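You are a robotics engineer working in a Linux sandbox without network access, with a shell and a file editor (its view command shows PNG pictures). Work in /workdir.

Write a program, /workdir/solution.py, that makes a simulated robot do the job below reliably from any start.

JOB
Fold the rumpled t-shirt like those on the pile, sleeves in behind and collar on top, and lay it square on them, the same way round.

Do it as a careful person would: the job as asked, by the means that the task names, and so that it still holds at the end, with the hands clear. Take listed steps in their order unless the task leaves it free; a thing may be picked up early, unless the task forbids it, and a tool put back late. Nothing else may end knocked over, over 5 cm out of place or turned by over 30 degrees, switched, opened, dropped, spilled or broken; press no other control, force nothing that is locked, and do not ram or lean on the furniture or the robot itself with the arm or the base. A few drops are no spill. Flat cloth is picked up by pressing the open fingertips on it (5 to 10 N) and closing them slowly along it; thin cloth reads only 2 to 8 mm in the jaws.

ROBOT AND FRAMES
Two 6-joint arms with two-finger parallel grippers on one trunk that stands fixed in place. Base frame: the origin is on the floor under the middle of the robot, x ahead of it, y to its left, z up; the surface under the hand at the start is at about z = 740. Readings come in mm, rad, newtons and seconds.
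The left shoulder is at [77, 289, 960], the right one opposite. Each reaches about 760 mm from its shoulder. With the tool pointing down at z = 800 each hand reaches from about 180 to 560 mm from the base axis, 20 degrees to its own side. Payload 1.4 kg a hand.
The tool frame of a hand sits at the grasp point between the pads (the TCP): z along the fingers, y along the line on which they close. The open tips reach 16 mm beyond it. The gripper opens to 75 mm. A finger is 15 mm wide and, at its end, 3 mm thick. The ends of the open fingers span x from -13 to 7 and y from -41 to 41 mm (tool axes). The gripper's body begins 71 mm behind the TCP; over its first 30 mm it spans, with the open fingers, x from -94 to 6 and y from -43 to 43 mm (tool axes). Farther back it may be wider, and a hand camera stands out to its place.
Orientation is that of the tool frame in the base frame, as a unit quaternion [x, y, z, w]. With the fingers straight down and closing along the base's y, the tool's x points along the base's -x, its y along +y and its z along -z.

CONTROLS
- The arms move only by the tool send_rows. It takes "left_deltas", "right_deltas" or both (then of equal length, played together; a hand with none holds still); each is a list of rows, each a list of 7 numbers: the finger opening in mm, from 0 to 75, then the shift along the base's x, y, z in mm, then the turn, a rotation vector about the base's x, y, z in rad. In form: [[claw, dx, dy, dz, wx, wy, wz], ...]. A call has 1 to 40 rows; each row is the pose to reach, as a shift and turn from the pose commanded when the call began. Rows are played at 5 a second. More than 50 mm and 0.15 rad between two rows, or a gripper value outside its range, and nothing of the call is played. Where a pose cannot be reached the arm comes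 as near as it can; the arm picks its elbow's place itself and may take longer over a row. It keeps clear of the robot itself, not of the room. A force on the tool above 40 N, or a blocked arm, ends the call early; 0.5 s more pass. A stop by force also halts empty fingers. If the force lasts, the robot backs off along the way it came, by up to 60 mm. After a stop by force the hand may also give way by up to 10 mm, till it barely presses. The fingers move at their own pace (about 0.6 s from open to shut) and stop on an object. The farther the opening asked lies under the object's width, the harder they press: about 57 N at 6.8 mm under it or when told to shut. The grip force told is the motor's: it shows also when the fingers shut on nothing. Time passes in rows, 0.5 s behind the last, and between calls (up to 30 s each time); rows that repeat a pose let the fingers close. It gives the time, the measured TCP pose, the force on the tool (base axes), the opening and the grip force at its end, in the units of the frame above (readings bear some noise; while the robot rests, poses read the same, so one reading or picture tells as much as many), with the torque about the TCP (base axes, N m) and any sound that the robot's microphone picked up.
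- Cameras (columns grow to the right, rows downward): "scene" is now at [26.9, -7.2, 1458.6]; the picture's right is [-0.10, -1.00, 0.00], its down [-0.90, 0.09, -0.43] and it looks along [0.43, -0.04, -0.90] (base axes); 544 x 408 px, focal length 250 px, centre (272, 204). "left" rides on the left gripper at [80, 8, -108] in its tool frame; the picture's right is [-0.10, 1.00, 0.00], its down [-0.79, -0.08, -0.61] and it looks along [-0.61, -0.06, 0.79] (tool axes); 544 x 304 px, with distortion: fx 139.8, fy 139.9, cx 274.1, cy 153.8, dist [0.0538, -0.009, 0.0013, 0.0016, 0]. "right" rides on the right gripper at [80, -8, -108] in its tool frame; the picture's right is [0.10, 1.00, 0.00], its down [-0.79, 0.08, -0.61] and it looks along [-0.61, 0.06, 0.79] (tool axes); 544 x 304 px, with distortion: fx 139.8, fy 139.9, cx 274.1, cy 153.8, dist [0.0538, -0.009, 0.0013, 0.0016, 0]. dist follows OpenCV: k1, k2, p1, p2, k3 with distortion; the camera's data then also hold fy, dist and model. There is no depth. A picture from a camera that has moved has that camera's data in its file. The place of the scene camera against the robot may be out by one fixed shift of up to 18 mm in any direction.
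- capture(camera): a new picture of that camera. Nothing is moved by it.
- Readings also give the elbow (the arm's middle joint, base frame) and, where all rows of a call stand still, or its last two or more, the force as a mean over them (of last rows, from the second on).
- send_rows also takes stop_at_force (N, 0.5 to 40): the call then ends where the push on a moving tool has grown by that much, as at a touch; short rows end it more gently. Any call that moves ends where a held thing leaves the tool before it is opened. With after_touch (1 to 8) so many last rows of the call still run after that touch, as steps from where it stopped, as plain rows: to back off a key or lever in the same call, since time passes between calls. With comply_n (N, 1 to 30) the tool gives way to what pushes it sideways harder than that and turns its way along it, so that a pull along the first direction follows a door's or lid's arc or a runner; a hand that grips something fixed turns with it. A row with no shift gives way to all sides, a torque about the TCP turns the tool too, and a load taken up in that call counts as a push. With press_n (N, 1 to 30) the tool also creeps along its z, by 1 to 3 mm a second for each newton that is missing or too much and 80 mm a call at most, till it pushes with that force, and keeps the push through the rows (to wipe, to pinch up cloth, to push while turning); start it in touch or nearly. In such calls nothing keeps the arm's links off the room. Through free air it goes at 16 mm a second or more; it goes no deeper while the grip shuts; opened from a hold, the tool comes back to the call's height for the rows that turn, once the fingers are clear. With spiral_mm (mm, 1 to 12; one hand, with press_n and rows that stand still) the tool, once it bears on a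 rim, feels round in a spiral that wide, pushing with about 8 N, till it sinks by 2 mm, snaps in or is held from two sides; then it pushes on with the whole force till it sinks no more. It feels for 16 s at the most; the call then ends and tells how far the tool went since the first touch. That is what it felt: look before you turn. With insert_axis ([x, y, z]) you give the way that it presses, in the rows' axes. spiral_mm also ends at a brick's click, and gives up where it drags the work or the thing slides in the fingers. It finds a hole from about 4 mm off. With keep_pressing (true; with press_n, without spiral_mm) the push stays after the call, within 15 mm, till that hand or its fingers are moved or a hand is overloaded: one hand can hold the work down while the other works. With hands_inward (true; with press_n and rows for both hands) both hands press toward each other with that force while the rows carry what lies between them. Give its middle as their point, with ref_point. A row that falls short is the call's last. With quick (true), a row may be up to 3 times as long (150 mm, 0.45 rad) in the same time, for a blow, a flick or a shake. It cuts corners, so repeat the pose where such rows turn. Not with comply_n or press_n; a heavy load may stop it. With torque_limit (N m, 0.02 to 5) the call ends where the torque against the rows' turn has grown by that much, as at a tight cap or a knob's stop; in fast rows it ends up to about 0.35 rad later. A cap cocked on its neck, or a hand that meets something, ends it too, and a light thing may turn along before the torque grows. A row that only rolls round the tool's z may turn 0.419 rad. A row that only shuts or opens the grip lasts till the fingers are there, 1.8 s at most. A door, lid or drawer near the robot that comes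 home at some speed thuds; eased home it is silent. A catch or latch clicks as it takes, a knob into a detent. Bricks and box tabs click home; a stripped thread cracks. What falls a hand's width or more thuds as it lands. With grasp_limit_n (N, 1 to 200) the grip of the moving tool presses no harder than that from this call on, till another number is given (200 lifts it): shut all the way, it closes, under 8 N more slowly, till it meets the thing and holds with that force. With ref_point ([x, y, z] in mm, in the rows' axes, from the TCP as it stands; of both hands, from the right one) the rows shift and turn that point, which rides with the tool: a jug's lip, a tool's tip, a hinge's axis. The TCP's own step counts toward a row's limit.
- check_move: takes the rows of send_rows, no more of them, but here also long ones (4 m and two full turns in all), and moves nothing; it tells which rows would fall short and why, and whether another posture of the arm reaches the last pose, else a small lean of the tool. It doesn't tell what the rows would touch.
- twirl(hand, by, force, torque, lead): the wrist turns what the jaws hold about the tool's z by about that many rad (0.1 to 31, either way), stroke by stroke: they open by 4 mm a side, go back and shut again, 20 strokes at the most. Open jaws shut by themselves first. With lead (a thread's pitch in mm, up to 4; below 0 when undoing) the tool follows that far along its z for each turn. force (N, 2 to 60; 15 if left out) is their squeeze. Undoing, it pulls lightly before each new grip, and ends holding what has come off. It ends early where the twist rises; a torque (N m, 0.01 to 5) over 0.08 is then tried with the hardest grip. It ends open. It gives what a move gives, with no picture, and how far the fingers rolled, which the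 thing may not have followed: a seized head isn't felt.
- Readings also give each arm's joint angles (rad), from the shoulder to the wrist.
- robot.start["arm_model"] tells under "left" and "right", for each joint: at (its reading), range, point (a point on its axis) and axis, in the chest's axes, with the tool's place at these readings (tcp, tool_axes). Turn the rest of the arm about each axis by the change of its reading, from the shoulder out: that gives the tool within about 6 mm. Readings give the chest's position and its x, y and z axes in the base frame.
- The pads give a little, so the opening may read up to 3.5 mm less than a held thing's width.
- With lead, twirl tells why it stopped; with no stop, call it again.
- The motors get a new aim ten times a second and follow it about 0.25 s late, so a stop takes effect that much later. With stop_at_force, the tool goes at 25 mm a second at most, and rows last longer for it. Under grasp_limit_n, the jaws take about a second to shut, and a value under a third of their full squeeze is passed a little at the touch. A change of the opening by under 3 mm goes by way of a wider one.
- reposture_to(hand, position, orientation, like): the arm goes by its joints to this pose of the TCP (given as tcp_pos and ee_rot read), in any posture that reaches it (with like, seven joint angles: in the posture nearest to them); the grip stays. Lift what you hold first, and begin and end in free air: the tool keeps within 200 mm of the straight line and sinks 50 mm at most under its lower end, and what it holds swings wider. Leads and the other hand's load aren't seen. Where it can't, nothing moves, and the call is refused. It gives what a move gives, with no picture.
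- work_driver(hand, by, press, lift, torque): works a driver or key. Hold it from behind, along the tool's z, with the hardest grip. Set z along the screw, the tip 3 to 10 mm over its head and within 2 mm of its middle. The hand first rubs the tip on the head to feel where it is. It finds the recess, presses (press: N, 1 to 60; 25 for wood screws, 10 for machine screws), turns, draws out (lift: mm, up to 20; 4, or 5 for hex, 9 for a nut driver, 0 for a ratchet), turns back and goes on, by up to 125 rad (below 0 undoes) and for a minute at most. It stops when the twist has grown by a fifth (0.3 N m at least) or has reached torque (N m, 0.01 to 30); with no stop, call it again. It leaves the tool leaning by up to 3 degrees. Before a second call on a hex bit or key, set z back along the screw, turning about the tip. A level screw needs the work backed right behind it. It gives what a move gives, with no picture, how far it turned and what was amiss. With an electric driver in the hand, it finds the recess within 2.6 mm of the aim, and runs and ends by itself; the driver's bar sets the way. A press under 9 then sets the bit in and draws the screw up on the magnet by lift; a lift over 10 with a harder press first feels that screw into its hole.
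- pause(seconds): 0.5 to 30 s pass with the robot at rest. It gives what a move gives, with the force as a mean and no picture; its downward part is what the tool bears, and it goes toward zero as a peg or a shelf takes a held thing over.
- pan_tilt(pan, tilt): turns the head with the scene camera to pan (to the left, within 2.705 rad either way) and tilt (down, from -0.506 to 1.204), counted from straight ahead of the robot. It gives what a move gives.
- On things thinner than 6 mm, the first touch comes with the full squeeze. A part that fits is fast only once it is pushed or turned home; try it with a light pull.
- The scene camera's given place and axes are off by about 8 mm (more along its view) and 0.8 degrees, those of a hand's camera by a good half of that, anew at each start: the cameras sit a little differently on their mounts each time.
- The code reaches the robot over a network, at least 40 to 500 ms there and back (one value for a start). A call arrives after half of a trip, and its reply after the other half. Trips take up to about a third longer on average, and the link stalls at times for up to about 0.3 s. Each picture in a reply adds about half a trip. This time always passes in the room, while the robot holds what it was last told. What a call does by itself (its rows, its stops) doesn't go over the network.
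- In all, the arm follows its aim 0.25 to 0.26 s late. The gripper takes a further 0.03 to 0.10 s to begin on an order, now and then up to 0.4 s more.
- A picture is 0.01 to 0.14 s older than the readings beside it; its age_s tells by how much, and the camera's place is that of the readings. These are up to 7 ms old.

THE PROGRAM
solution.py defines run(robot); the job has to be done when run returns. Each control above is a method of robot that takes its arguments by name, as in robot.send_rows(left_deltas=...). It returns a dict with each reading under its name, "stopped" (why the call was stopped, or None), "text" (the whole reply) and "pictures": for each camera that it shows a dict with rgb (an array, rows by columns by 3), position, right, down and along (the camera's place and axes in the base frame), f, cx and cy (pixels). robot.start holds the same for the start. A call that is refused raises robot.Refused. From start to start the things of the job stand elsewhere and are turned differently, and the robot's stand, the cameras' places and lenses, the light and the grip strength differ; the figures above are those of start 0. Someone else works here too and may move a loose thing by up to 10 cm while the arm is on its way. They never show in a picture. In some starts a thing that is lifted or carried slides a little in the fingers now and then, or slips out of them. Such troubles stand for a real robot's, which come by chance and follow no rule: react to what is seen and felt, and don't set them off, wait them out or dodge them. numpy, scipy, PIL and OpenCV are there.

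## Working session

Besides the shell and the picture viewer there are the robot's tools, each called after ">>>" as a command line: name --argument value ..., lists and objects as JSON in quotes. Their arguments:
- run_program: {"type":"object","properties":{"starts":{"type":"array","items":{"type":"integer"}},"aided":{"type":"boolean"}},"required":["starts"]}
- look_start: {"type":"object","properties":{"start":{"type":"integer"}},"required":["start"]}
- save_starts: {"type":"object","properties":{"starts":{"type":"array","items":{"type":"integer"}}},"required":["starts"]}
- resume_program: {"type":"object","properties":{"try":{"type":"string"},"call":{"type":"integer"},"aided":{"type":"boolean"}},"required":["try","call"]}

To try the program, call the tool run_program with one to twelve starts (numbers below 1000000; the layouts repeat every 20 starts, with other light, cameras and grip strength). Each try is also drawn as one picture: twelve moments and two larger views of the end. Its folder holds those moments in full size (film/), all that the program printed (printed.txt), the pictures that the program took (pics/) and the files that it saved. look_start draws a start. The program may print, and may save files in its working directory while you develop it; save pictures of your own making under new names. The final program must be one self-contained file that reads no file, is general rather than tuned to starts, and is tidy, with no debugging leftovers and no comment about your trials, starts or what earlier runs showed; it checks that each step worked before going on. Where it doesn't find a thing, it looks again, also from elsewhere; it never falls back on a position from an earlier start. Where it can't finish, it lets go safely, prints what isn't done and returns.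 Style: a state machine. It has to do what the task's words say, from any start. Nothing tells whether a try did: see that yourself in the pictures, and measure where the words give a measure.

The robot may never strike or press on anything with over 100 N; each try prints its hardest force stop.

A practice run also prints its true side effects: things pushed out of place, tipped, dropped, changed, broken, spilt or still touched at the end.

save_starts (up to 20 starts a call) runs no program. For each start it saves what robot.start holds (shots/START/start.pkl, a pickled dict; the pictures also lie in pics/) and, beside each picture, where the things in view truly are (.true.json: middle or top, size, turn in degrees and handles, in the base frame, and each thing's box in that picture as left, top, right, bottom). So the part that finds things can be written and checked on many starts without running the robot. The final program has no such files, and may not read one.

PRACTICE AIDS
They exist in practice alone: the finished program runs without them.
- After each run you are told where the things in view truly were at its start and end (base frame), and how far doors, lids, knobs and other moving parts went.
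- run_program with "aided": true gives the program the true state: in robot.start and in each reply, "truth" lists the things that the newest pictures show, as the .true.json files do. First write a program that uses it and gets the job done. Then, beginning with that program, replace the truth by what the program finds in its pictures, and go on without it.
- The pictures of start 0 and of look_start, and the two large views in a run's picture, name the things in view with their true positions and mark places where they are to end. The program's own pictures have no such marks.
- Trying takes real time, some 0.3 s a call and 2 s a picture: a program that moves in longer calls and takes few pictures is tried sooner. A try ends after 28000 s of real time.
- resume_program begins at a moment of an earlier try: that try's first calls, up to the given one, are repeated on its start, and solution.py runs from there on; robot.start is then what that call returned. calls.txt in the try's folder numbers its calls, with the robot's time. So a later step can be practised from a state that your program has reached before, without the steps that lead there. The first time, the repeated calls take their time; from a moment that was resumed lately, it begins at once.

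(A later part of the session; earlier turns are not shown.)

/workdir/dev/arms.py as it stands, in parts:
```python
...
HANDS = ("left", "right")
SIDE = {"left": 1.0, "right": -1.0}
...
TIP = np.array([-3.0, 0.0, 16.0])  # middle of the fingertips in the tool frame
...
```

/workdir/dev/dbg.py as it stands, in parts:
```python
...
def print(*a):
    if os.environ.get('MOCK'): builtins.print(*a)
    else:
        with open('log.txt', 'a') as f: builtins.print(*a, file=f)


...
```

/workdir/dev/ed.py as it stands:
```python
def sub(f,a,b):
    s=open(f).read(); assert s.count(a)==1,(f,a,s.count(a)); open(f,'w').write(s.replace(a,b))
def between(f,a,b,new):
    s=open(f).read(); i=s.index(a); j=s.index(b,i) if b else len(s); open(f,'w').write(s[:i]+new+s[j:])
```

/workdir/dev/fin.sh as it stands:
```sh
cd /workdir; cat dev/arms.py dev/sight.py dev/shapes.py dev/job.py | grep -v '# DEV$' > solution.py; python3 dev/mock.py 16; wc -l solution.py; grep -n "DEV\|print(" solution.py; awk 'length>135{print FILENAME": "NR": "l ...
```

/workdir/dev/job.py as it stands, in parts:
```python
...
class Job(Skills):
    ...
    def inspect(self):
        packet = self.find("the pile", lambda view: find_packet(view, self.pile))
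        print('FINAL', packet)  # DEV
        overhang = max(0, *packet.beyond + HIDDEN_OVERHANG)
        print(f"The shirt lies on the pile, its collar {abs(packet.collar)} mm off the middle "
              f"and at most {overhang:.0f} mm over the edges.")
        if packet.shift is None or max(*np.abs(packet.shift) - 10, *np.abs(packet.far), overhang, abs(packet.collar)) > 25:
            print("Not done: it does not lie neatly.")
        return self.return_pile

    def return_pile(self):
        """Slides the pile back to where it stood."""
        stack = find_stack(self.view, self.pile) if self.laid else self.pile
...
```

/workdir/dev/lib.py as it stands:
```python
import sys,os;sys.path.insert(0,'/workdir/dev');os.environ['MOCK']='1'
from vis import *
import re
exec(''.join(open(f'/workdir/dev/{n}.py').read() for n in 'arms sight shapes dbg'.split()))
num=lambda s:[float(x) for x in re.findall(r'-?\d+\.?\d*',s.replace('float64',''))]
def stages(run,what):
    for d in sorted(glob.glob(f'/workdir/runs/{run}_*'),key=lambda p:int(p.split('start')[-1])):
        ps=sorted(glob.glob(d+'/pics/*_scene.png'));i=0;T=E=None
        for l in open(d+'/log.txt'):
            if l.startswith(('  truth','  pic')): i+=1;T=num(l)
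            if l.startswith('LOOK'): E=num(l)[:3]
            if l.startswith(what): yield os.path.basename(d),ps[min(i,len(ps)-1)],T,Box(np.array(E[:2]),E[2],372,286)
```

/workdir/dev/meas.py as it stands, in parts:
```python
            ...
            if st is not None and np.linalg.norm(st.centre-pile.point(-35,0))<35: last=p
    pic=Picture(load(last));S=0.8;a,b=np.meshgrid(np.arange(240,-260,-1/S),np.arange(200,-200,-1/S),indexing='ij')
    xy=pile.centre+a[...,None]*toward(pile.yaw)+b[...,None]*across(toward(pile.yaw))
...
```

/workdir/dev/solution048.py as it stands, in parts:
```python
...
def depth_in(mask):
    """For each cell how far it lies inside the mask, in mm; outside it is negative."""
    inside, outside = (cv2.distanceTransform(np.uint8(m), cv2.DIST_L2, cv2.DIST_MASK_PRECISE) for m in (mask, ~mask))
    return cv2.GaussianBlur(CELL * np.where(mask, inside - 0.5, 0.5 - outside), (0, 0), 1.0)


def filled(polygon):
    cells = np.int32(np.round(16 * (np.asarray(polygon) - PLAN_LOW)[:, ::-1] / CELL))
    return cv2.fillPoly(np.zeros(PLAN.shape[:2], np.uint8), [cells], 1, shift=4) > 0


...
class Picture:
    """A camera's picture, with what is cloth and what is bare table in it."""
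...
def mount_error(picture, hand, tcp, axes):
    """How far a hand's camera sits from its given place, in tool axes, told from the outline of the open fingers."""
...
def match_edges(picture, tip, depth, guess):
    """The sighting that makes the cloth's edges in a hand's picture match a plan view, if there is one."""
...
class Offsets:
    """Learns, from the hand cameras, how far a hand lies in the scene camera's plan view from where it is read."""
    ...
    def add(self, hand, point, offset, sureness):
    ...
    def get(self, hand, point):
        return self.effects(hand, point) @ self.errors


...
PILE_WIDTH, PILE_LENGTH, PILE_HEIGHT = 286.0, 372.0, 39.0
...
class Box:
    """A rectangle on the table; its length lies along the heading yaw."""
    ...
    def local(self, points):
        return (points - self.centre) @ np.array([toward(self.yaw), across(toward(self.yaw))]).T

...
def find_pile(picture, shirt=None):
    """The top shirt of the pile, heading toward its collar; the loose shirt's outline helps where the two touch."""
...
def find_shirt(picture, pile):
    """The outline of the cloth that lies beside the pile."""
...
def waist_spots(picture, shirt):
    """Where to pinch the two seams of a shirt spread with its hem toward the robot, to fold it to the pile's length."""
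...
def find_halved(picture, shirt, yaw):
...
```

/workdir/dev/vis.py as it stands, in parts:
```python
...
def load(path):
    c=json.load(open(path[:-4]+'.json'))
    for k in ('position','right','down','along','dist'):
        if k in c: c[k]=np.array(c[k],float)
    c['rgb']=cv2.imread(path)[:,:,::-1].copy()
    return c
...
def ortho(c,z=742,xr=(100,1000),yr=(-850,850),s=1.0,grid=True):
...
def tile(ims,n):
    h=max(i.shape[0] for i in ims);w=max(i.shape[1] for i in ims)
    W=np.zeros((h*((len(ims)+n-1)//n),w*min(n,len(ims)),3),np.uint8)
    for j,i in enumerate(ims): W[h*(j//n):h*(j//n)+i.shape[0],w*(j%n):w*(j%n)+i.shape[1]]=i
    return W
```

View /workdir/view/a.png

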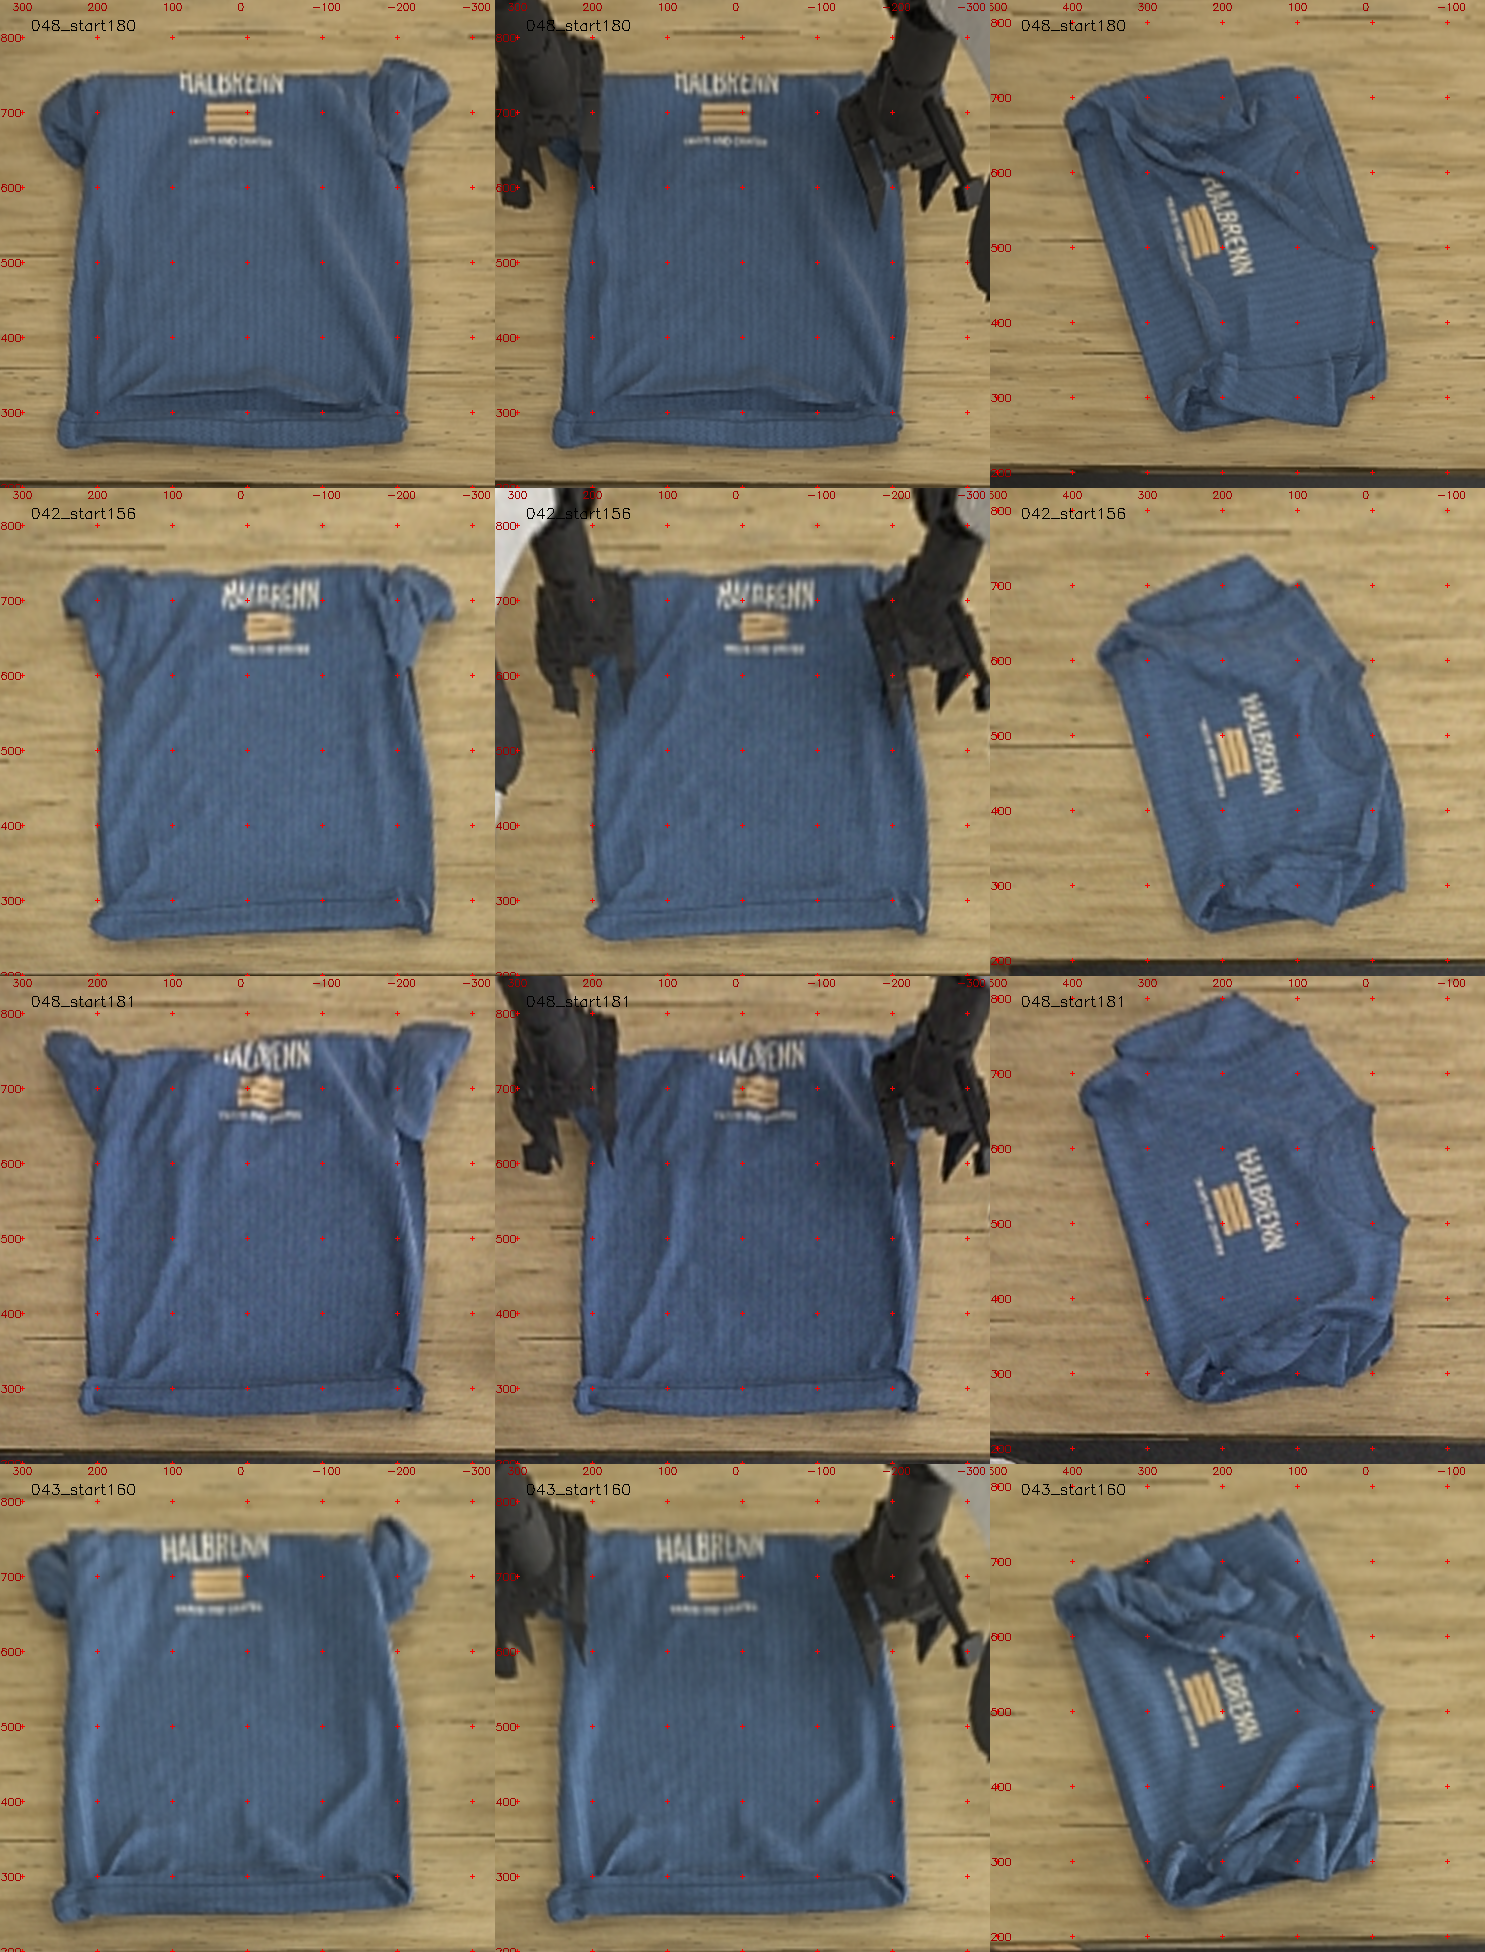

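```bash
cd /workdir/dev; ls -t t_*.py | head -8; cat t_tilt3.py; cat t_rp3.py | head -60
```

```text
t_180.py
t_hv2.py
t_tilt3.py
t_170.py
t_tilt2.py
t_tilt.py
t_rp3.py
t_ph.py
from lib import *
import pickle
if not os.path.exists('/tmp/cases.pkl'):
  C=[]
  for run in '036 037 041 042'.split():
   for d in sorted(glob.glob(f'/workdir/runs/{run}_*'),key=lambda p:int(p.split('start')[-1])):
    fs=sorted(glob.glob(d+'/pics/*.png'));names=[os.path.basename(f)[4:-4] for f in fs]
    idx=[i for i in range(len(fs)-2) if names[i:i+3]==['scene','left','right']]
    L=open(d+'/log.txt').readlines();M=num([l for l in L if l.startswith('mounts')][0]);M={'left':M[:3],'right':M[3:]}
    mv=[j for j,l in enumerate(L) if l.startswith('  moved')]
    def hp(f,h):
        s=SIDE[h];CAM=np.array([[-0.10*s,1.0,0.0],[-0.79,-0.08*s,-0.61],[-0.61,-0.06*s,0.79]]).T;u,_,v=np.linalg.svd(CAM);CAM=u@v
        p=load(f);axes=np.array([p['right'],p['down'],p['along']]).T@CAM.T;tip=p['position']-axes@[80,8*s,-108]+axes@TIP;p['position']=p['position']+axes@M[h];return p,axes,tip
    good=[i for i in idx if hp(fs[i+2],'right')[2][2]<800]
    if len(good)!=3 or len(mv)!=3: continue
    for n,(i,j) in enumerate(list(zip(good,mv))+[(good[0]+2,mv[0])]):
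        sc=[f for f in fs[:i] if 'scene' in f][-1] if n<3 else fs[i+3];view=Picture(load(sc));shirt=find_shirt(view,find_pile(view))
        for a,h in enumerate(HANDS):
            g=lambda w,k=0:num([l for l in L[j:] if l.startswith(w+h[0])][k])
            r=g('  reg ',n//3);up=g('up ')[9];sl=np.array(g('closed ')[:2])-g('press ')[:2]-g('press ')[3:5]
            C.append((n,h,int(d[-3:]),*hp(fs[i+1+a],h),shirt,r,up,sl))
  pickle.dump(C,open('/tmp/cases.pkl','wb'))
C=pickle.load(open('/tmp/cases.pkl','rb'))
src=open('/workdir/dev/sight.py').read();src=src[src.index('def match_edges'):]
V={'480':src,'steep3':src.replace('(away < 480)','(np.linalg.norm(rays[:, :2], axis=1) < -3 * rays[:, 2])'),'steep2.5':src.replace('(away < 480)','(np.linalg.norm(rays[:, :2], axis=1) < -2.5 * rays[:, 2])')}
F={}
for k,s in V.items(): exec(s);F[k]=match_edges
R={}
for n,h,k,p,axes,tip,shirt,r,up,sl in C:
    pic=Picture(p);D=depth_in(filled(shirt))
    for name,f in F.items():
        s=f(pic,tip,D,np.array(r[:2]))
        if s: R.setdefault((n,h,name),[]).append([k,up,sl@axes[:2,1],*(s.offset-r[:2]),*(s.offset-r[2:4]),np.degrees((s.turn@axes)[2,1])])
for k in sorted(R):
    A=np.array(R[k]);print(k,len(A),'mean',A[:,3:].mean(0),'sd',A[:,3:].std(0),'max',np.abs(A[:,3:]).max(0),'corr up %.2f slide %.2f'%(np.corrcoef(A[:,1],A[:,-1])[0,1],np.corrcoef(A[:,2],A[:,-1])[0,1]),'slide',A[:,2].mean().round(1))
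from lib import *
d='/workdir/runs/044_start150/pics/'
X,Y=np.meshgrid(np.arange(960,160,-1.5),np.arange(450,-350,-1.5),indexing='ij');P=np.dstack([X,Y,X*0+744])
row=[];view=Picture(load(d+'070_scene.png'));shirt=find_shirt(view,find_pile(view));mid=find_print(view,8,shirt)
CAM=np.array([[0.10,1.0,0.0],[-0.79,0.08,-0.61],[-0.61,0.06,0.79]]).T;u,_,v=np.linalg.svd(CAM);CAM=u@v
px2=lambda p:np.int32(np.column_stack([(450-p[:,1])/1.5,(960-p[:,0])/1.5]))
for p in ('070_scene','072_right','078_right','080_right','082_right','085_right'):
    pic=Picture(load(d+p+'.png'))
    if 'right' in p: pic.place+=pic.axes@CAM.T@[6.5,0,-2]+[7.6,3.9,0]
    px=np.float32(pic.pixels(P));S=(P-pic.place)@pic.axes;px[(S[...,2]<20)|(np.hypot(S[...,0],S[...,1])>2.1*S[...,2])]=-1
    im=cv2.remap(pic.rgb[...,::-1].copy(),px,None,cv2.INTER_LINEAR);cv2.putText(im,p,(5,20),0,0.6,(0,0,255),2)
    cv2.polylines(im,[px2(shirt)],True,(0,255,0));cv2.circle(im,px2(mid[None])[0],4,(0,0,255))
    if 'right' in p:
        for q in px2(hit(pic.place,pic.rays(pic.cloth_edges()[0][::3]),4)): cv2.circle(im,q,1,(0,0,255))
    row.append(im)
cv2.imwrite('/workdir/view/rp.png',np.vstack([np.hstack(row[:3]),np.hstack(row[3:])]))
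```

```bash
cd /workdir/dev; cat > t_181.py <<'E'
from lib import *
import pickle,io,contextlib
from multiprocessing import Pool
def hp(f,h,M=None):
    s=SIDE[h];CAM=np.array([[-0.10*s,1.0,0.0],[-0.79,-0.08*s,-0.61],[-0.61,-0.06*s,0.79]]).T;u,_,v=np.linalg.svd(CAM);CAM=u@v
    p=load(f);axes=np.array([p['right'],p['down'],p['along']]).T@CAM.T;tip=p['position']-axes@[80,8*s,-108]+axes@TIP
    if M: p['position']=p['position']+axes@M[h]
    return Picture(p),axes,tip
def one(d):
  with contextlib.redirect_stdout(io.StringIO()):
    fs=sorted(glob.glob(d+'/pics/*.png'))[3:];names=[os.path.basename(f)[4] for f in fs]
    if ''.join(names[:12])!='slrslrlrsslr': return None
    M={}
    for h,f in zip(HANDS,fs[1:3]):
        p,a,t=hp(f,h);M[h]=mount_error(p,h,t-a@TIP,a)
    O=Offsets();res={}
    for sc,i in((0,4),(8,6),(8,10)):
        view=Picture(load(fs[sc]));shirt=find_shirt(view,find_pile(view));D=depth_in(filled(shirt))
        for h,f in zip(HANDS,fs[i:i+2]):
            p,a,t=hp(f,h,M);g=O.get(h,t);s=match_edges(p,t,D,g)
            if s and i<10: O.add(h,t,s.offset,s.sureness)
            res[i,h]=(g,s and s.offset,s and s.sureness,t,a)
    spots=waist_spots(view,shirt)
    f=fs[12] if os.path.basename(d)[:3] in('043','048') else fs[14]
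    v=Picture(load(f));H=find_halved(v,find_shirt(v,find_pile(v)),-1.32)
    return d,res,spots,H.print_ahead,H.collar_tip,M
if __name__=='__main__':
    ds=[d for r in('047','048') for d in sorted(glob.glob(f'/workdir/runs/{r}_*'))]
    R=[r for r in Pool(4).map(one,ds) if r]
    for d,res,spots,pf,ct,M in R:
        print(d[-3:],'pf',int(pf),'L',int(ct[0]),'|',*[f"{h[0]} g {res[10,h][0]} d {None if res[10,h][1] is None else res[10,h][1]-res[10,h][0]} sd {None if res[10,h][1] is None else round(res[10,h][2][0,0]**-.5)} hover {round(res[10,h][3][0]+res[10,h][0][0]-spots[h][0])}" for h in HANDS],M['left'],M['right'])
        if d.endswith('180'):
            for k,v in res.items(): print('    ',k,v[0],v[1],None if v[2] is None else np.diag(v[2])**-.5,v[3])
E
time python3 t_181.py
```

```text
106 pf 139 L 364 | l g [10.7  0.1] d [-2.3  3.3] sd 21 hover -5 r g [ 9.6 -6.3] d [ 2.2 -8.6] sd 5 hover 5 [ 0.5 -1.5 -8. ] [-4.  0. -5.]
110 pf 146 L 366 | l g [23.7 -6.4] d [11.3  1.8] sd 8 hover -3 r g [ 14.9 -14.1] d [-7.7 -4.7] sd 9 hover -4 [ 3.  -9.5 -5. ] [ 0.   1.5 -1.5]
119 pf 156 L 377 | l g [ 7.5 -5.9] d [3.1 2.2] sd 8 hover -8 r g [  5.8 -11.5] d [ 2.4 -7.3] sd 7 hover 0 [ 0.5 -1.5 -6.5] [2.  2.5 0.5]
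130 pf 146 L 363 | l g [-6.4 -9.2] d [-3.2  0.1] sd 13 hover -4 r g [-16.  -13.7] d [-10.8  -4.9] sd 7 hover -3 [-2.5  2.5 -2.5] [ 0.5  3.5 -3.5]
133 pf 159 L 384 | l g [2.5 1.6] d [4.5 4.2] sd 13 hover -6 r g [ 5.6 -0.4] d [ 6.8 -0.5] sd 7 hover 2 [-4.5 -0.5 -0.5] [-7.   6.   7.5]
139 pf 150 L 360 | l g [-14.3  -2.8] d [0.1 1.5] sd 6 hover -9 r g [-20.7  -4.3] d [-5.5 -4.6] sd 7 hover 0 [ 7.5  2.5 -9.5] [14.  5.  0.]
141 pf 147 L 360 | l g [5.7 3.4] d [3.2 2.3] sd 7 hover -1 r g [ 2.7 -0.6] d [-0.7 -3.1] sd 7 hover -10 [-4. -3.  0.] [-1.5  0.  -2. ]
156 pf 148 L 359 | l g [ -1.8 -10. ] d [-2.9 -5. ] sd 8 hover -3 r g [-0.2 -6.9] d [-4.  -2.6] sd 7 hover -8 [ 0.5 -3.5 -0.5] [ 7.  -2.5 -3.5]
159 pf 158 L 380 | l g [ -4.1 -13.3] d [-3.8  6.3] sd 8 hover -12 r g [ -4.8 -23.5] d [ 1.9 -7.1] sd 8 hover -1 [-3.  1.  0.] [1.  5.  5.5]
161 pf 158 L 384 | l g [-19.8  10.4] d [-1.5  2.6] sd 9 hover 0 r g [-26.   -0.9] d [ 2.5 -2.2] sd 8 hover -7 [-0.5 -4.  -0.5] [-6. -3. 12.]
169 pf 157 L 377 | l g [-3.1  1.6] d [ 3.4 -0.3] sd 9 hover -7 r g [  6.8 -12.7] d [ 3.1 -3.7] sd 10 hover -2 [ 1.5 -2.  -8. ] [-1.  -2.5  3. ]
170 pf 161 L 387 | l g [ 5.5 -9.8] d [2.1 3.9] sd 10 hover -2 r g [ -3.1 -23.5] d [-3.2 -6.7] sd 8 hover -3 [ 0.  -0.5  1.5] [-4.   3.5 -3. ]
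172 pf 147 L 372 | l g [14.1 16. ] d [1.9 4.2] sd 14 hover 1 r g [20.9  8.9] d [ 0.6 -0.1] sd 11 hover -4 [-3.5  0.5  6. ] [ 2.   0.  -2.5]
173 pf 143 L 373 | l g [5.9 5.9] d [7.5 3.6] sd 7 hover -6 r g [6.6 0.6] d [ 5.3 -0.3] sd 6 hover 2 [ 0.5 -0.5  4. ] [1.  1.5 0. ]
174 pf 156 L 372 | l g [-7.5 12.1] d [0.2 6.4] sd 10 hover -1 r g [-5.3  2.1] d [-0.7 -2.5] sd 11 hover 1 [-10.   -0.5   7.5] [ 1. -2.  1.]
175 pf 159 L 373 | l g [-2.8 -6.3] d [8.9 4.9] sd 7 hover -1 r g [-3.9 -5.3] d [ 4.2 -1. ] sd 7 hover 1 [ 0. -2. -2.] [0.5 3.  0. ]
176 pf 145 L 365 | l g [ 2.3 -9.7] d [1.2 2.1] sd 8 hover -5 r g [ -2.4 -17.1] d [ 0.3 -7.6] sd 8 hover -5 [ 1.5 -1.  -3.5] [-1.5 -5.  -9.5]
177 pf 150 L 364 | l g [9.1 4.3] d [0.1 0.6] sd 7 hover -2 r g [10.8  4.7] d [4.  0.9] sd 9 hover 0 [-5.5 -1.   3. ] [-5.   0.5 -4. ]
178 pf 152 L 360 | l g [-8.7 -2.8] d [-3.2 -3.3] sd 9 hover 0 r g [-8.3 -5.8] d [-2.6 -8.4] sd 6 hover -2 [ 2.   2.  -0.5] [ 2.   0.  -8.5]
179 pf 159 L 369 | l g [ 1.4 -5.8] d [-2.8 -0.2] sd 7 hover -8 r g [-0.9 -0.2] d [-0.3 -3.8] sd 7 hover -1 [ 2.5 -3.5 -2.5] [ 1.5 -3.  -8.5]
180 pf 127 L 341 | l g [12.   4.8] d [7.5 5.1] sd 7 hover -5 r g [ 7.9 -1.6] d [-2.1 -4.9] sd 9 hover -8 [-2.   1.5  2.5] [-1.  -0.5 -5.5]
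     (4, 'left') [0. 0.] [10.7 -0.1] [9.1 3.7] [690.2  76.8 797. ]
     (4, 'right') [ 7.4 -0.4] [ 5.9 -0.8] [4.3 3.4] [ 630.6 -285.7  796.1]
     (6, 'left') [ 7.5 -0.5] [14.5 10.2] [2.5 1.6] [264.5 232.9 801. ]
     (6, 'right') [8.2 2.8] [ 7.8 -3.8] [4.  3.7] [ 278.3 -224.1  815.1]
     (10, 'left') [12.   4.8] [19.5  9.9] [7.1 2. ] [542.6 204.7 798.3]
     (10, 'right') [ 7.9 -1.6] [ 5.8 -6.4] [9.  2.4] [ 518.9 -190.6  784.9]
181 pf 147 L 364 | l g [17.5 -4.4] d [3.5 2.2] sd 9 hover -2 r g [15.7 -7.7] d [ 3.1 -1.5] sd 9 hover -8 [-4.  -1.5 -0.5] [ 3.  -1.  -9.5]
182 pf 145 L 368 | l g [7.7 0.8] d [-2.5 -1.1] sd 8 hover -11 r g [ 6.1 -6.6] d [ 1.6 -8.2] sd 7 hover -4 [-2.5  4.   7.5] [ 0.5 -2.5  0. ]
183 pf 157 L 370 | l g [-16.2   6.3] d [5.2 2.7] sd 10 hover -6 r g [-11.8   5.3] d [-4.3 -1.6] sd 7 hover 3 [ 1.5 -2.  -2. ] [ 5.  2. -8.]
real	0m25.570s
user	0m46.426s
sys	0m2.926s
```

```bash
cd /workdir/dev; cat > t_182.py <<'E'
from lib import *
A=[]
for run in ('042','047'):
  for d in sorted(glob.glob(f'/workdir/runs/{run}_*')):
    L=open(d+'/log.txt').readlines()
    T=num([l for l in L if l.startswith('  truth')][-1]);P=num([l for l in L if l.startswith('  PILE')][-1])
    b=Box(np.array(P[:2]),math.radians(P[3]),0,0)
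    c=b.local(np.reshape(T[16:28],(4,3))[:,:2]);n=b.local(np.array(T[12:14]));m=b.local(np.array(T[28:30]))
    h=num([l for l in L if l.startswith('halved')][0])
    print(d[-3:],'L',h[5],'neck',np.int_(n),'mid',np.int_(m),'min',np.int_(c.min(0)),'max',np.int_(c.max(0)),'top',T[15],np.int_(c).tolist())
    A.append([*n,*m,*c.min(0),*c.max(0)])
print(np.median(A,0))
E
python3 t_182.py; f=$(ls /workdir/shots/*/pics/*scene.true.json /workdir/shots/*/*scene.true.json 2>/dev/null | xargs grep -l folded | head -1); echo $f; cat $f | head -c 1800
```

```text
148 L 364.3 neck [144   4] mid [-40   4] min [-206 -130] max [132 136] top 817.0 [[132, -130], [132, 136], [-206, 130], [-194, -128]]
149 L 368.4 neck [168   3] mid [-14   1] min [-185 -139] max [158 128] top 816.0 [[158, 126], [-166, 128], [-185, -120], [130, -139]]
150 L 371.5 neck [164  -3] mid [-42   2] min [-220 -164] max [163 154] top 822.0 [[122, 154], [-220, 111], [-161, -164], [163, -128]]
151 L 367.0 neck [162   3] mid [-24  -2] min [-192 -153] max [151 128] top 819.0 [[130, -153], [151, 123], [-185, 128], [-192, -127]]
152 L 359.5 neck [144   4] mid [-28   7] min [-190 -140] max [140 128] top 828.0 [[127, -140], [140, 128], [-190, 123], [-180, -109]]
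153 L 369.4 neck [174   5] mid [-18   0] min [-185 -144] max [154 148] top 815.0 [[154, -142], [152, 148], [-185, 136], [-177, -144]]
154 L 374.6 neck [165  -7] mid [-25   0] min [-188 -139] max [159 128] top 820.0 [[132, -139], [159, 114], [-179, 128], [-188, -128]]
155 L 386.7 neck [166   3] mid [-28   0] min [-196 -145] max [154 148] top 812.0 [[135, -145], [154, 125], [-196, 148], [-190, -138]]
156 L 321.1 neck [135  -7] mid [-30   1] min [-187 -127] max [131 131] top 825.0 [[131, -127], [126, 126], [-175, 131], [-187, -120]]
157 L 360.1 neck [152  -2] mid [-28  -5] min [-189 -143] max [141 130] top 814.0 [[141, -126], [140, 130], [-189, 129], [-171, -143]]
158 L 355.5 neck [165   8] mid [-16   8] min [-189 -136] max [148 124] top 827.0 [[124, -136], [148, 124], [-171, 122], [-189, -132]]
159 L 380.3 neck [164   5] mid [-27   0] min [-193 -133] max [150 140] top 814.0 [[150, -131], [142, 121], [-193, 140], [-172, -133]]
106 L 364.9 neck [153   8] mid [-23   6] min [-191 -126] max [161 142] top 816.0 [[138, -126], [161, 117], [-172, 142], [-191, -114]]
110 L 366.1 neck [168  13] mid [-22   8] min [-201 -145] max [154 154] top 817.0 [[135, 154], [-201, 115], [-163, -145], [154, -121]]
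119 L 377.2 neck [162  34] mid [-29   8] min [-203 -130] max [150 125] top 819.0 [[141, -125], [150, 125], [-203, 125], [-173, -130]]
130 L 363.5 neck [164  15] mid [-22   5] min [-191 -151] max [151 149] top 816.0 [[143, 149], [-191, 132], [-159, -151], [151, -130]]
133 L 384.9 neck [160   9] mid [-32   0] min [-198 -142] max [140 143] top 818.0 [[114, -142], [140, 131], [-191, 143], [-198, -139]]
139 L 360.6 neck [157  11] mid [-26   9] min [-187 -131] max [147 144] top 821.0 [[128, -131], [147, 144], [-187, 135], [-182, -117]]
141 L 360.4 neck [159   6] mid [-19   7] min [-182 -137] max [158 141] top 815.0 [[130, -137], [158, 139], [-169, 141], [-182, -127]]
156 L 359.0 neck [169   6] mid [-15   7] min [-179 -140] max [154 147] top 817.0 [[154, 131], [-165, 147], [-179, -121], [143, -140]]
159 L 380.9 neck [168  12] mid [-23   8] min [-183 -124] max [165 135] top 818.0 [[138, -124], [165, 123], [-183, 135], [-177, -120]]
161 L 384.7 neck [163  14] mid [-24   5] min [-194 -138] max [142 147] top 819.0 [[142, -119], [141, 147], [-194, 109], [-175, -138]]
169 L 378.0 neck [157  -1] mid [-22   3] min [-193 -133] max [162 142] top 821.0 [[162, 142], [-174, 128], [-193, -114], [134, -133]]
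170 L 387.5 neck [162  12] mid [-24   0] min [-199 -157] max [142 132] top 826.0 [[141, 132], [-199, 108], [-155, -157], [142, -126]]
[ 163.1    5.9  -24.7    3.7 -191.7 -139.8  151.6  140.7]
/workdir/shots/10/pics/000_scene.true.json
{"time_s": 0.0, "things": [{"name": "blue t-shirt", "centre": [377.0, 112.0, 753.0], "corners": [[687.0, 45.0, 745.0], [278.0, 345.0, 758.0], [207.0, 17.0, 751.0], [569.0, -192.0, 742.0]], "top_z": 791.0, "own_corners": [[596.0, 245.0, 742.0], [569.0, -192.0, 742.0], [218.0, 16.0, 741.0], [270.0, 23.0, 751.0]], "lies_open": 0.45, "neck": [253.0, 269.0, 747.0], "box": [181, 124, 328, 235]}, {"name": "folded blue t-shirt", "centre": [419.0, -412.0, 769.0], "size": [286.0, 372.0, 20.0], "yaw": -96.0, "tilt": 0, "foot_top_z": [760.0, 779.0], "box": [352, 147, 401, 229]}]}
```

```bash
cd /workdir/dev; python3 - <<'E'
from ed import *
sub('job.py','''            print("Not done: it does not lie neatly.")
''','''            print("Not done: it does not lie neatly.")
        excess = self.halved.collar_tip[0] - PILE_LENGTH
        if abs(excess) > 25:
            print(f"Not done: its length differs from the pile's by {excess:+.0f} mm.")
''')
E
cd ..; sh dev/fin.sh | grep -v 'find_print\|footprint'; cp solution.py dev/solution049.py; diff dev/solution048.py solution.py
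```

```text
The shirt lies on the pile, its collar 20 mm off the middle and at most 25 mm over the edges.
Not done: it does not lie neatly.
TIME 174.70000000000002
1229 solution.py
1152:        print(f"The shirt lies on the pile, its collar {abs(packet.collar)} mm off the middle "
1155:            print("Not done: it does not lie neatly.")
1158:            print(f"Not done: its length differs from the pile's by {excess:+.0f} mm.")
1214:            print("Not done: the shirt is not folded and laid on the pile.")
1216:            print("Not done: the pile is not back in its place.")
1228:            print(f"{state.__name__}: {trouble}")
1155a1156,1158
>         excess = self.halved.collar_tip[0] - PILE_LENGTH
>         if abs(excess) > 25:
>             print(f"Not done: its length differs from the pile's by {excess:+.0f} mm.")
```

>>> run_program --starts '[184,185,186,187,188,189,190,191,192,193,194,195]'

```text
start 184: the program ran to its end; ended at 176 s after 75 calls; force stops 0; side effects: none; picture: runs/049_start184/film.png
truly, at the start (base frame, mm): blue t-shirt middle [421.0, 9.0, 753.0], its own corners (two of the hem, then the upper outer ends) [[653.0, 118.0, 742.0], [579.0, -314.0, 742.0], [253.0, -68.0, 741.0], [305.0, -68.0, 751.0]], the middle of its top edge [315.0, 179.0, 747.0], 46% lying open
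truly, at the end (base frame, mm): blue t-shirt middle [496.0, -515.0, 791.0], its own corners (two of the hem, then the upper outer ends) [[643.0, -462.0, 781.0], [597.0, -508.0, 784.0], [576.0, -446.0, 796.0], [549.0, -556.0, 780.0]], the middle of its top edge [677.0, -531.0, 781.0], 28% lying open; folded blue t-shirt middle [517.0, -528.0, 769.0], turned -93.0 degrees; folded blue t-shirt middle [520.0, -536.0, 749.0], turned -97.0 degrees
The shirt lies on the pile, its collar 0 mm off the middle and at most 10 mm over the edges.

start 185: the program ran to its end; ended at 203 s after 71 calls; force stops 0; side effects: none; picture: runs/049_start185/film.png
truly, at the start (base frame, mm): blue t-shirt middle [402.0, 6.0, 753.0], its own corners (two of the hem, then the upper outer ends) [[633.0, 118.0, 742.0], [564.0, -315.0, 742.0], [235.0, -73.0, 741.0], [288.0, -72.0, 751.0]], the middle of its top edge [294.0, 175.0, 747.0], 46% lying open
truly, at the end (base frame, mm): blue t-shirt middle [440.0, -523.0, 791.0], its own corners (two of the hem, then the upper outer ends) [[552.0, -460.0, 781.0], [562.0, -507.0, 782.0], [498.0, -440.0, 790.0], [500.0, -553.0, 780.0]], the middle of its top edge [618.0, -469.0, 781.0], 28% lying open; folded blue t-shirt middle [468.0, -530.0, 769.0], turned -71.0 degrees; folded blue t-shirt middle [469.0, -535.0, 749.0], turned -75.0 degrees
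The shirt lies on the pile, its collar 4 mm off the middle and at most 13 mm over the edges.

start 186: the program ran to its end; ended at 78 s after 42 calls; force stops 0; side effects: none; picture: runs/049_start186/film.png
truly, at the start (base frame, mm): blue t-shirt middle [374.0, 7.0, 753.0], its own corners (two of the hem, then the upper outer ends) [[605.0, 119.0, 742.0], [537.0, -314.0, 742.0], [207.0, -73.0, 741.0], [260.0, -71.0, 751.0]], the middle of its top edge [266.0, 175.0, 747.0], 46% lying open; folded blue t-shirt middle [422.0, -524.0, 769.0], turned -87.0 degrees
truly, at the end (base frame, mm): blue t-shirt middle [587.0, 4.0, 762.0], its own corners (two of the hem, then the upper outer ends) [[683.0, -65.0, 818.0], [291.0, -22.0, 748.0], [618.0, 36.0, 763.0], [629.0, 36.0, 741.0]], the middle of its top edge [555.0, -11.0, 742.0], 22% lying open; folded blue t-shirt middle [422.0, -524.0, 769.0], turned -87.0 degrees; folded blue t-shirt middle [427.0, -530.0, 749.0], turned -90.0 degrees
spread: stopped in row 20 (left hand): the held thing left the tool; the commanded pose is now the measured one
spread: the hem's corners do not show
spread: the hem's corners do not show
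spread: the hem's corners do not show
spread: the hem's corners do not show
Not done: the shirt is not folded and laid on the pile.

start 187: the program ran to its end; ended at 168 s after 71 calls; force stops 0; side effects: none; picture: runs/049_start187/film.png
truly, at the start (base frame, mm): blue t-shirt middle [475.0, 52.0, 753.0], its own corners (two of the hem, then the upper outer ends) [[710.0, 153.0, 742.0], [624.0, -276.0, 742.0], [305.0, -21.0, 741.0], [357.0, -22.0, 751.0]], the middle of its top edge [374.0, 224.0, 747.0], 45% lying open; folded blue t-shirt middle [488.0, -488.0, 769.0], turned -97.0 degrees
truly, at the end (base frame, mm): blue t-shirt middle [475.0, -477.0, 790.0], its own corners (two of the hem, then the upper outer ends) [[622.0, -436.0, 781.0], [601.0, -501.0, 781.0], [541.0, -427.0, 796.0], [498.0, -523.0, 780.0]], the middle of its top edge [658.0, -472.0, 781.0], 29% lying open; folded blue t-shirt middle [489.0, -480.0, 769.0], turned -90.0 degrees; folded blue t-shirt middle [493.0, -486.0, 749.0], turned -94.0 degrees
The shirt lies on the pile, its collar 2 mm off the middle and at most 7 mm over the edges.

start 188: the program ran to its end; ended at 238 s after 86 calls; force stops 0; side effects: none; picture: runs/049_start188/film.png
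truly, at the start (base frame, mm): blue t-shirt middle [445.0, 0.0, 753.0], its own corners (two of the hem, then the upper outer ends) [[680.0, 104.0, 742.0], [597.0, -326.0, 742.0], [276.0, -74.0, 741.0], [328.0, -74.0, 751.0]], the middle of its top edge [343.0, 172.0, 747.0], 45% lying open
truly, at the end (base frame, mm): blue t-shirt middle [418.0, -557.0, 794.0], its own corners (two of the hem, then the upper outer ends) [[505.0, -544.0, 786.0], [506.0, -566.0, 789.0], [503.0, -588.0, 790.0], [458.0, -630.0, 780.0]], the middle of its top edge [613.0, -565.0, 781.0], 29% lying open; folded blue t-shirt middle [450.0, -558.0, 769.0], turned -94.0 degrees; folded blue t-shirt middle [450.0, -573.0, 749.0], turned -98.0 degrees
The shirt lies on the pile, its collar 4 mm off the middle and at most 29 mm over the edges.
Not done: it does not lie neatly.

start 189: the program ran to its end; ended at 179 s after 71 calls; force stops 1, the hardest at 43 N; side effects: none; picture: runs/049_start189/film.png
truly, at the start (base frame, mm): blue t-shirt middle [395.0, 51.0, 753.0], its own corners (two of the hem, then the upper outer ends) [[626.0, 163.0, 742.0], [557.0, -270.0, 742.0], [228.0, -28.0, 741.0], [281.0, -27.0, 751.0]], the middle of its top edge [287.0, 220.0, 747.0], 46% lying open; folded blue t-shirt middle [462.0, -475.0, 769.0], turned -96.0 degrees
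truly, at the end (base frame, mm): blue t-shirt middle [421.0, -489.0, 793.0], its own corners (two of the hem, then the upper outer ends) [[565.0, -427.0, 791.0], [516.0, -496.0, 781.0], [452.0, -486.0, 784.0], [491.0, -529.0, 780.0]], the middle of its top edge [600.0, -501.0, 784.0], 29% lying open; folded blue t-shirt middle [458.0, -485.0, 769.0], turned -89.0 degrees; folded blue t-shirt middle [461.0, -488.0, 749.0], turned -93.0 degrees
The shirt lies on the pile, its collar 10 mm off the middle and at most 20 mm over the edges.

start 190: the program ran to its end; ended at 225 s after 77 calls; force stops 0; side effects: none; picture: runs/049_start190/film.png
truly, at the start (base frame, mm): blue t-shirt middle [377.0, 112.0, 753.0], its own corners (two of the hem, then the upper outer ends) [[596.0, 245.0, 742.0], [569.0, -192.0, 742.0], [218.0, 16.0, 741.0], [270.0, 23.0, 751.0]], the middle of its top edge [253.0, 269.0, 747.0], 45% lying open; folded blue t-shirt middle [419.0, -412.0, 769.0], turned -96.0 degrees
truly, at the end (base frame, mm): blue t-shirt middle [415.0, -418.0, 792.0], its own corners (two of the hem, then the upper outer ends) [[531.0, -409.0, 787.0], [527.0, -455.0, 782.0], [487.0, -354.0, 800.0], [446.0, -474.0, 780.0]], the middle of its top edge [606.0, -452.0, 781.0], 29% lying open; folded blue t-shirt middle [433.0, -435.0, 769.0], turned -100.0 degrees; folded blue t-shirt middle [436.0, -436.0, 749.0], turned -101.0 degrees
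The shirt lies on the pile, its collar 0 mm off the middle and at most 7 mm over the edges.

start 191: the program ran to its end; ended at 189 s after 71 calls; force stops 0; side effects: none; picture: runs/049_start191/film.png
truly, at the start (base frame, mm): blue t-shirt middle [431.0, 34.0, 753.0], its own corners (two of the hem, then the upper outer ends) [[674.0, 115.0, 742.0], [550.0, -306.0, 742.0], [255.0, -23.0, 741.0], [307.0, -28.0, 751.0]], the middle of its top edge [346.0, 215.0, 747.0], 46% lying open
truly, at the end (base frame, mm): blue t-shirt middle [431.0, -557.0, 792.0], its own corners (two of the hem, then the upper outer ends) [[524.0, -548.0, 788.0], [567.0, -587.0, 781.0], [496.0, -490.0, 791.0], [491.0, -594.0, 780.0]], the middle of its top edge [616.0, -536.0, 781.0], 28% lying open; folded blue t-shirt middle [464.0, -558.0, 769.0], turned -84.0 degrees; folded blue t-shirt middle [467.0, -557.0, 749.0], turned -88.0 degrees
The shirt lies on the pile, its collar 2 mm off the middle and at most 16 mm over the edges.

start 192: the program ran to its end; ended at 207 s after 71 calls; force stops 0; side effects: none; picture: runs/049_start192/film.png
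truly, at the start (base frame, mm): blue t-shirt middle [459.0, 47.0, 753.0], its own corners (two of the hem, then the upper outer ends) [[696.0, 146.0, 742.0], [605.0, -282.0, 742.0], [288.0, -23.0, 741.0], [341.0, -25.0, 751.0]], the middle of its top edge [360.0, 221.0, 747.0], 46% lying open
truly, at the end (base frame, mm): blue t-shirt middle [511.0, -498.0, 791.0], its own corners (two of the hem, then the upper outer ends) [[639.0, -472.0, 781.0], [657.0, -553.0, 789.0], [545.0, -433.0, 789.0], [582.0, -551.0, 780.0]], the middle of its top edge [695.0, -499.0, 781.0], 29% lying open; folded blue t-shirt middle [528.0, -505.0, 769.0], turned -87.0 degrees; folded blue t-shirt middle [532.0, -505.0, 749.0], turned -92.0 degrees
The shirt lies on the pile, its collar 4 mm off the middle and at most 15 mm over the edges.

start 193: the program ran to its end; ended at 186 s after 71 calls; force stops 0; side effects: none; picture: runs/049_start193/film.png
truly, at the start (base frame, mm): blue t-shirt middle [364.0, 24.0, 753.0], its own corners (two of the hem, then the upper outer ends) [[599.0, 127.0, 742.0], [514.0, -303.0, 742.0], [194.0, -49.0, 741.0], [246.0, -50.0, 751.0]], the middle of its top edge [262.0, 197.0, 747.0], 46% lying open
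truly, at the end (base frame, mm): blue t-shirt middle [428.0, -531.0, 792.0], its own corners (two of the hem, then the upper outer ends) [[531.0, -480.0, 781.0], [531.0, -564.0, 784.0], [517.0, -528.0, 786.0], [467.0, -547.0, 780.0]], the middle of its top edge [608.0, -478.0, 781.0], 31% lying open; folded blue t-shirt middle [449.0, -523.0, 769.0], turned -78.0 degrees; folded blue t-shirt middle [451.0, -518.0, 749.0], turned -82.0 degrees
The shirt lies on the pile, its collar 8 mm off the middle and at most 15 mm over the edges.

start 194: the program ran to its end; ended at 223 s after 71 calls; force stops 0; side effects: none; picture: runs/049_start194/film.png
truly, at the start (base frame, mm): blue t-shirt middle [411.0, 14.0, 753.0], its own corners (two of the hem, then the upper outer ends) [[651.0, 105.0, 742.0], [544.0, -320.0, 742.0], [237.0, -50.0, 741.0], [290.0, -54.0, 751.0]], the middle of its top edge [318.0, 191.0, 747.0], 46% lying open
truly, at the end (base frame, mm): blue t-shirt middle [448.0, -558.0, 790.0], its own corners (two of the hem, then the upper outer ends) [[565.0, -535.0, 781.0], [571.0, -600.0, 781.0], [509.0, -525.0, 789.0], [512.0, -618.0, 780.0]], the middle of its top edge [636.0, -533.0, 781.0], 30% lying open; folded blue t-shirt middle [473.0, -558.0, 769.0], turned -82.0 degrees; folded blue t-shirt middle [476.0, -554.0, 749.0], turned -86.0 degrees
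The shirt lies on the pile, its collar 2 mm off the middle and at most 12 mm over the edges.

start 195: the program ran to its end; ended at 212 s after 83 calls; force stops 0; side effects: none; picture: runs/049_start195/film.png
truly, at the start (base frame, mm): blue t-shirt middle [364.0, -59.0, 753.0], its own corners (two of the hem, then the upper outer ends) [[601.0, 40.0, 742.0], [510.0, -388.0, 742.0], [193.0, -129.0, 741.0], [246.0, -131.0, 751.0]], the middle of its top edge [265.0, 115.0, 747.0], 46% lying open; folded blue t-shirt middle [404.0, -613.0, 769.0], turned -95.0 degrees; folded blue t-shirt middle [408.0, -628.0, 749.0], turned -97.0 degrees
truly, at the end (base frame, mm): blue t-shirt middle [395.0, -615.0, 791.0], its own corners (two of the hem, then the upper outer ends) [[503.0, -582.0, 786.0], [511.0, -635.0, 785.0], [471.0, -558.0, 794.0], [417.0, -655.0, 780.0]], the middle of its top edge [591.0, -593.0, 781.0], 29% lying open; folded blue t-shirt middle [418.0, -621.0, 769.0], turned -88.0 degrees; folded blue t-shirt middle [419.0, -621.0, 749.0], turned -92.0 degrees
The shirt lies on the pile, its collar 16 mm off the middle and at most 16 mm over the edges.
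```

```bash
cd /workdir; cat runs/049_start186/calls.txt | head -24; ls runs/049_start186/pics runs/049_start188/pics | grep png | tr '\n' ' '; cd dev; sed -i "s/^    pic=Picture(load(last))/    if last is None: continue\n    pic=Picture(load(last))/" meas.py; python3 meas.py 049 >/dev/null; cat > t_186.py <<'E'
from lib import *
d='/workdir/runs/049_start186/'
ps=sorted(glob.glob(d+'pics/*_scene.png'))
ims=[ortho(load(p),745,(150,900),(-400,400),0.68) for p in ps[1:4]]
ims+=[cv2.resize(cv2.imread(p),(544,408)) for p in sorted(glob.glob(d+'film/*.png'))[1:7]]
cv2.imwrite('/workdir/view/a.png',tile(ims,3))
d='/workdir/runs/049_start188/'
ps=sorted(glob.glob(d+'pics/*_scene.png'))
cv2.imwrite('/workdir/view/b.png',tile([cv2.imread(p) for p in ps[6:18]],3))
E
python3 t_186.py; ls ../runs/049_start186/film
```

```text
1 1.2 s pan_tilt
2 4.0 s send_rows
3 4.2 s capture
4 4.6 s capture
5 5.0 s capture
6 9.4 s send_rows
7 9.6 s capture
8 9.8 s capture
9 10.0 s capture
10 11.6 s send_rows
11 22.0 s send_rows
12 23.1 s send_rows
13 24.5 s send_rows
14 25.9 s send_rows
15 31.0 s send_rows
16 32.0 s send_rows
17 36.7 s send_rows
18 38.2 s send_rows
19 41.7 s send_rows
20 48.0 s send_rows
21 55.4 s send_rows
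22 57.0 s send_rows
23 60.3 s send_rows
24 60.4 s capture
000_left.png 000_right.png 000_scene.png 003_scene.png 004_left.png 005_right.png 008_scene.png 009_left.png 010_right.png 030_scene.png 034_scene.png 038_scene.png 042_scene.png 046_scene.png 000_left.png 000_right.png 000_scene.png 003_scene.png 004_left.png 005_right.png 008_scene.png 009_left.png 010_right.png 021_left.png 022_right.png 026_scene.png 028_scene.png 029_left.png 030_right.png 048_scene.png 055_scene.png 057_scene.png 058_left.png 059_right.png 066_scene.png 071_scene.png 076_scene.png 081_scene.png 086_scene.png 090_scene.png 097_scene.png 104_scene.png 00_0s.png
01_4s.png
02_10s.png
03_22s.png
04_31s.png
05_37s.png
06_55s.png
07_60s.png
08_65s.png
09_68s.png
10_76s.png
11_78s.png
```

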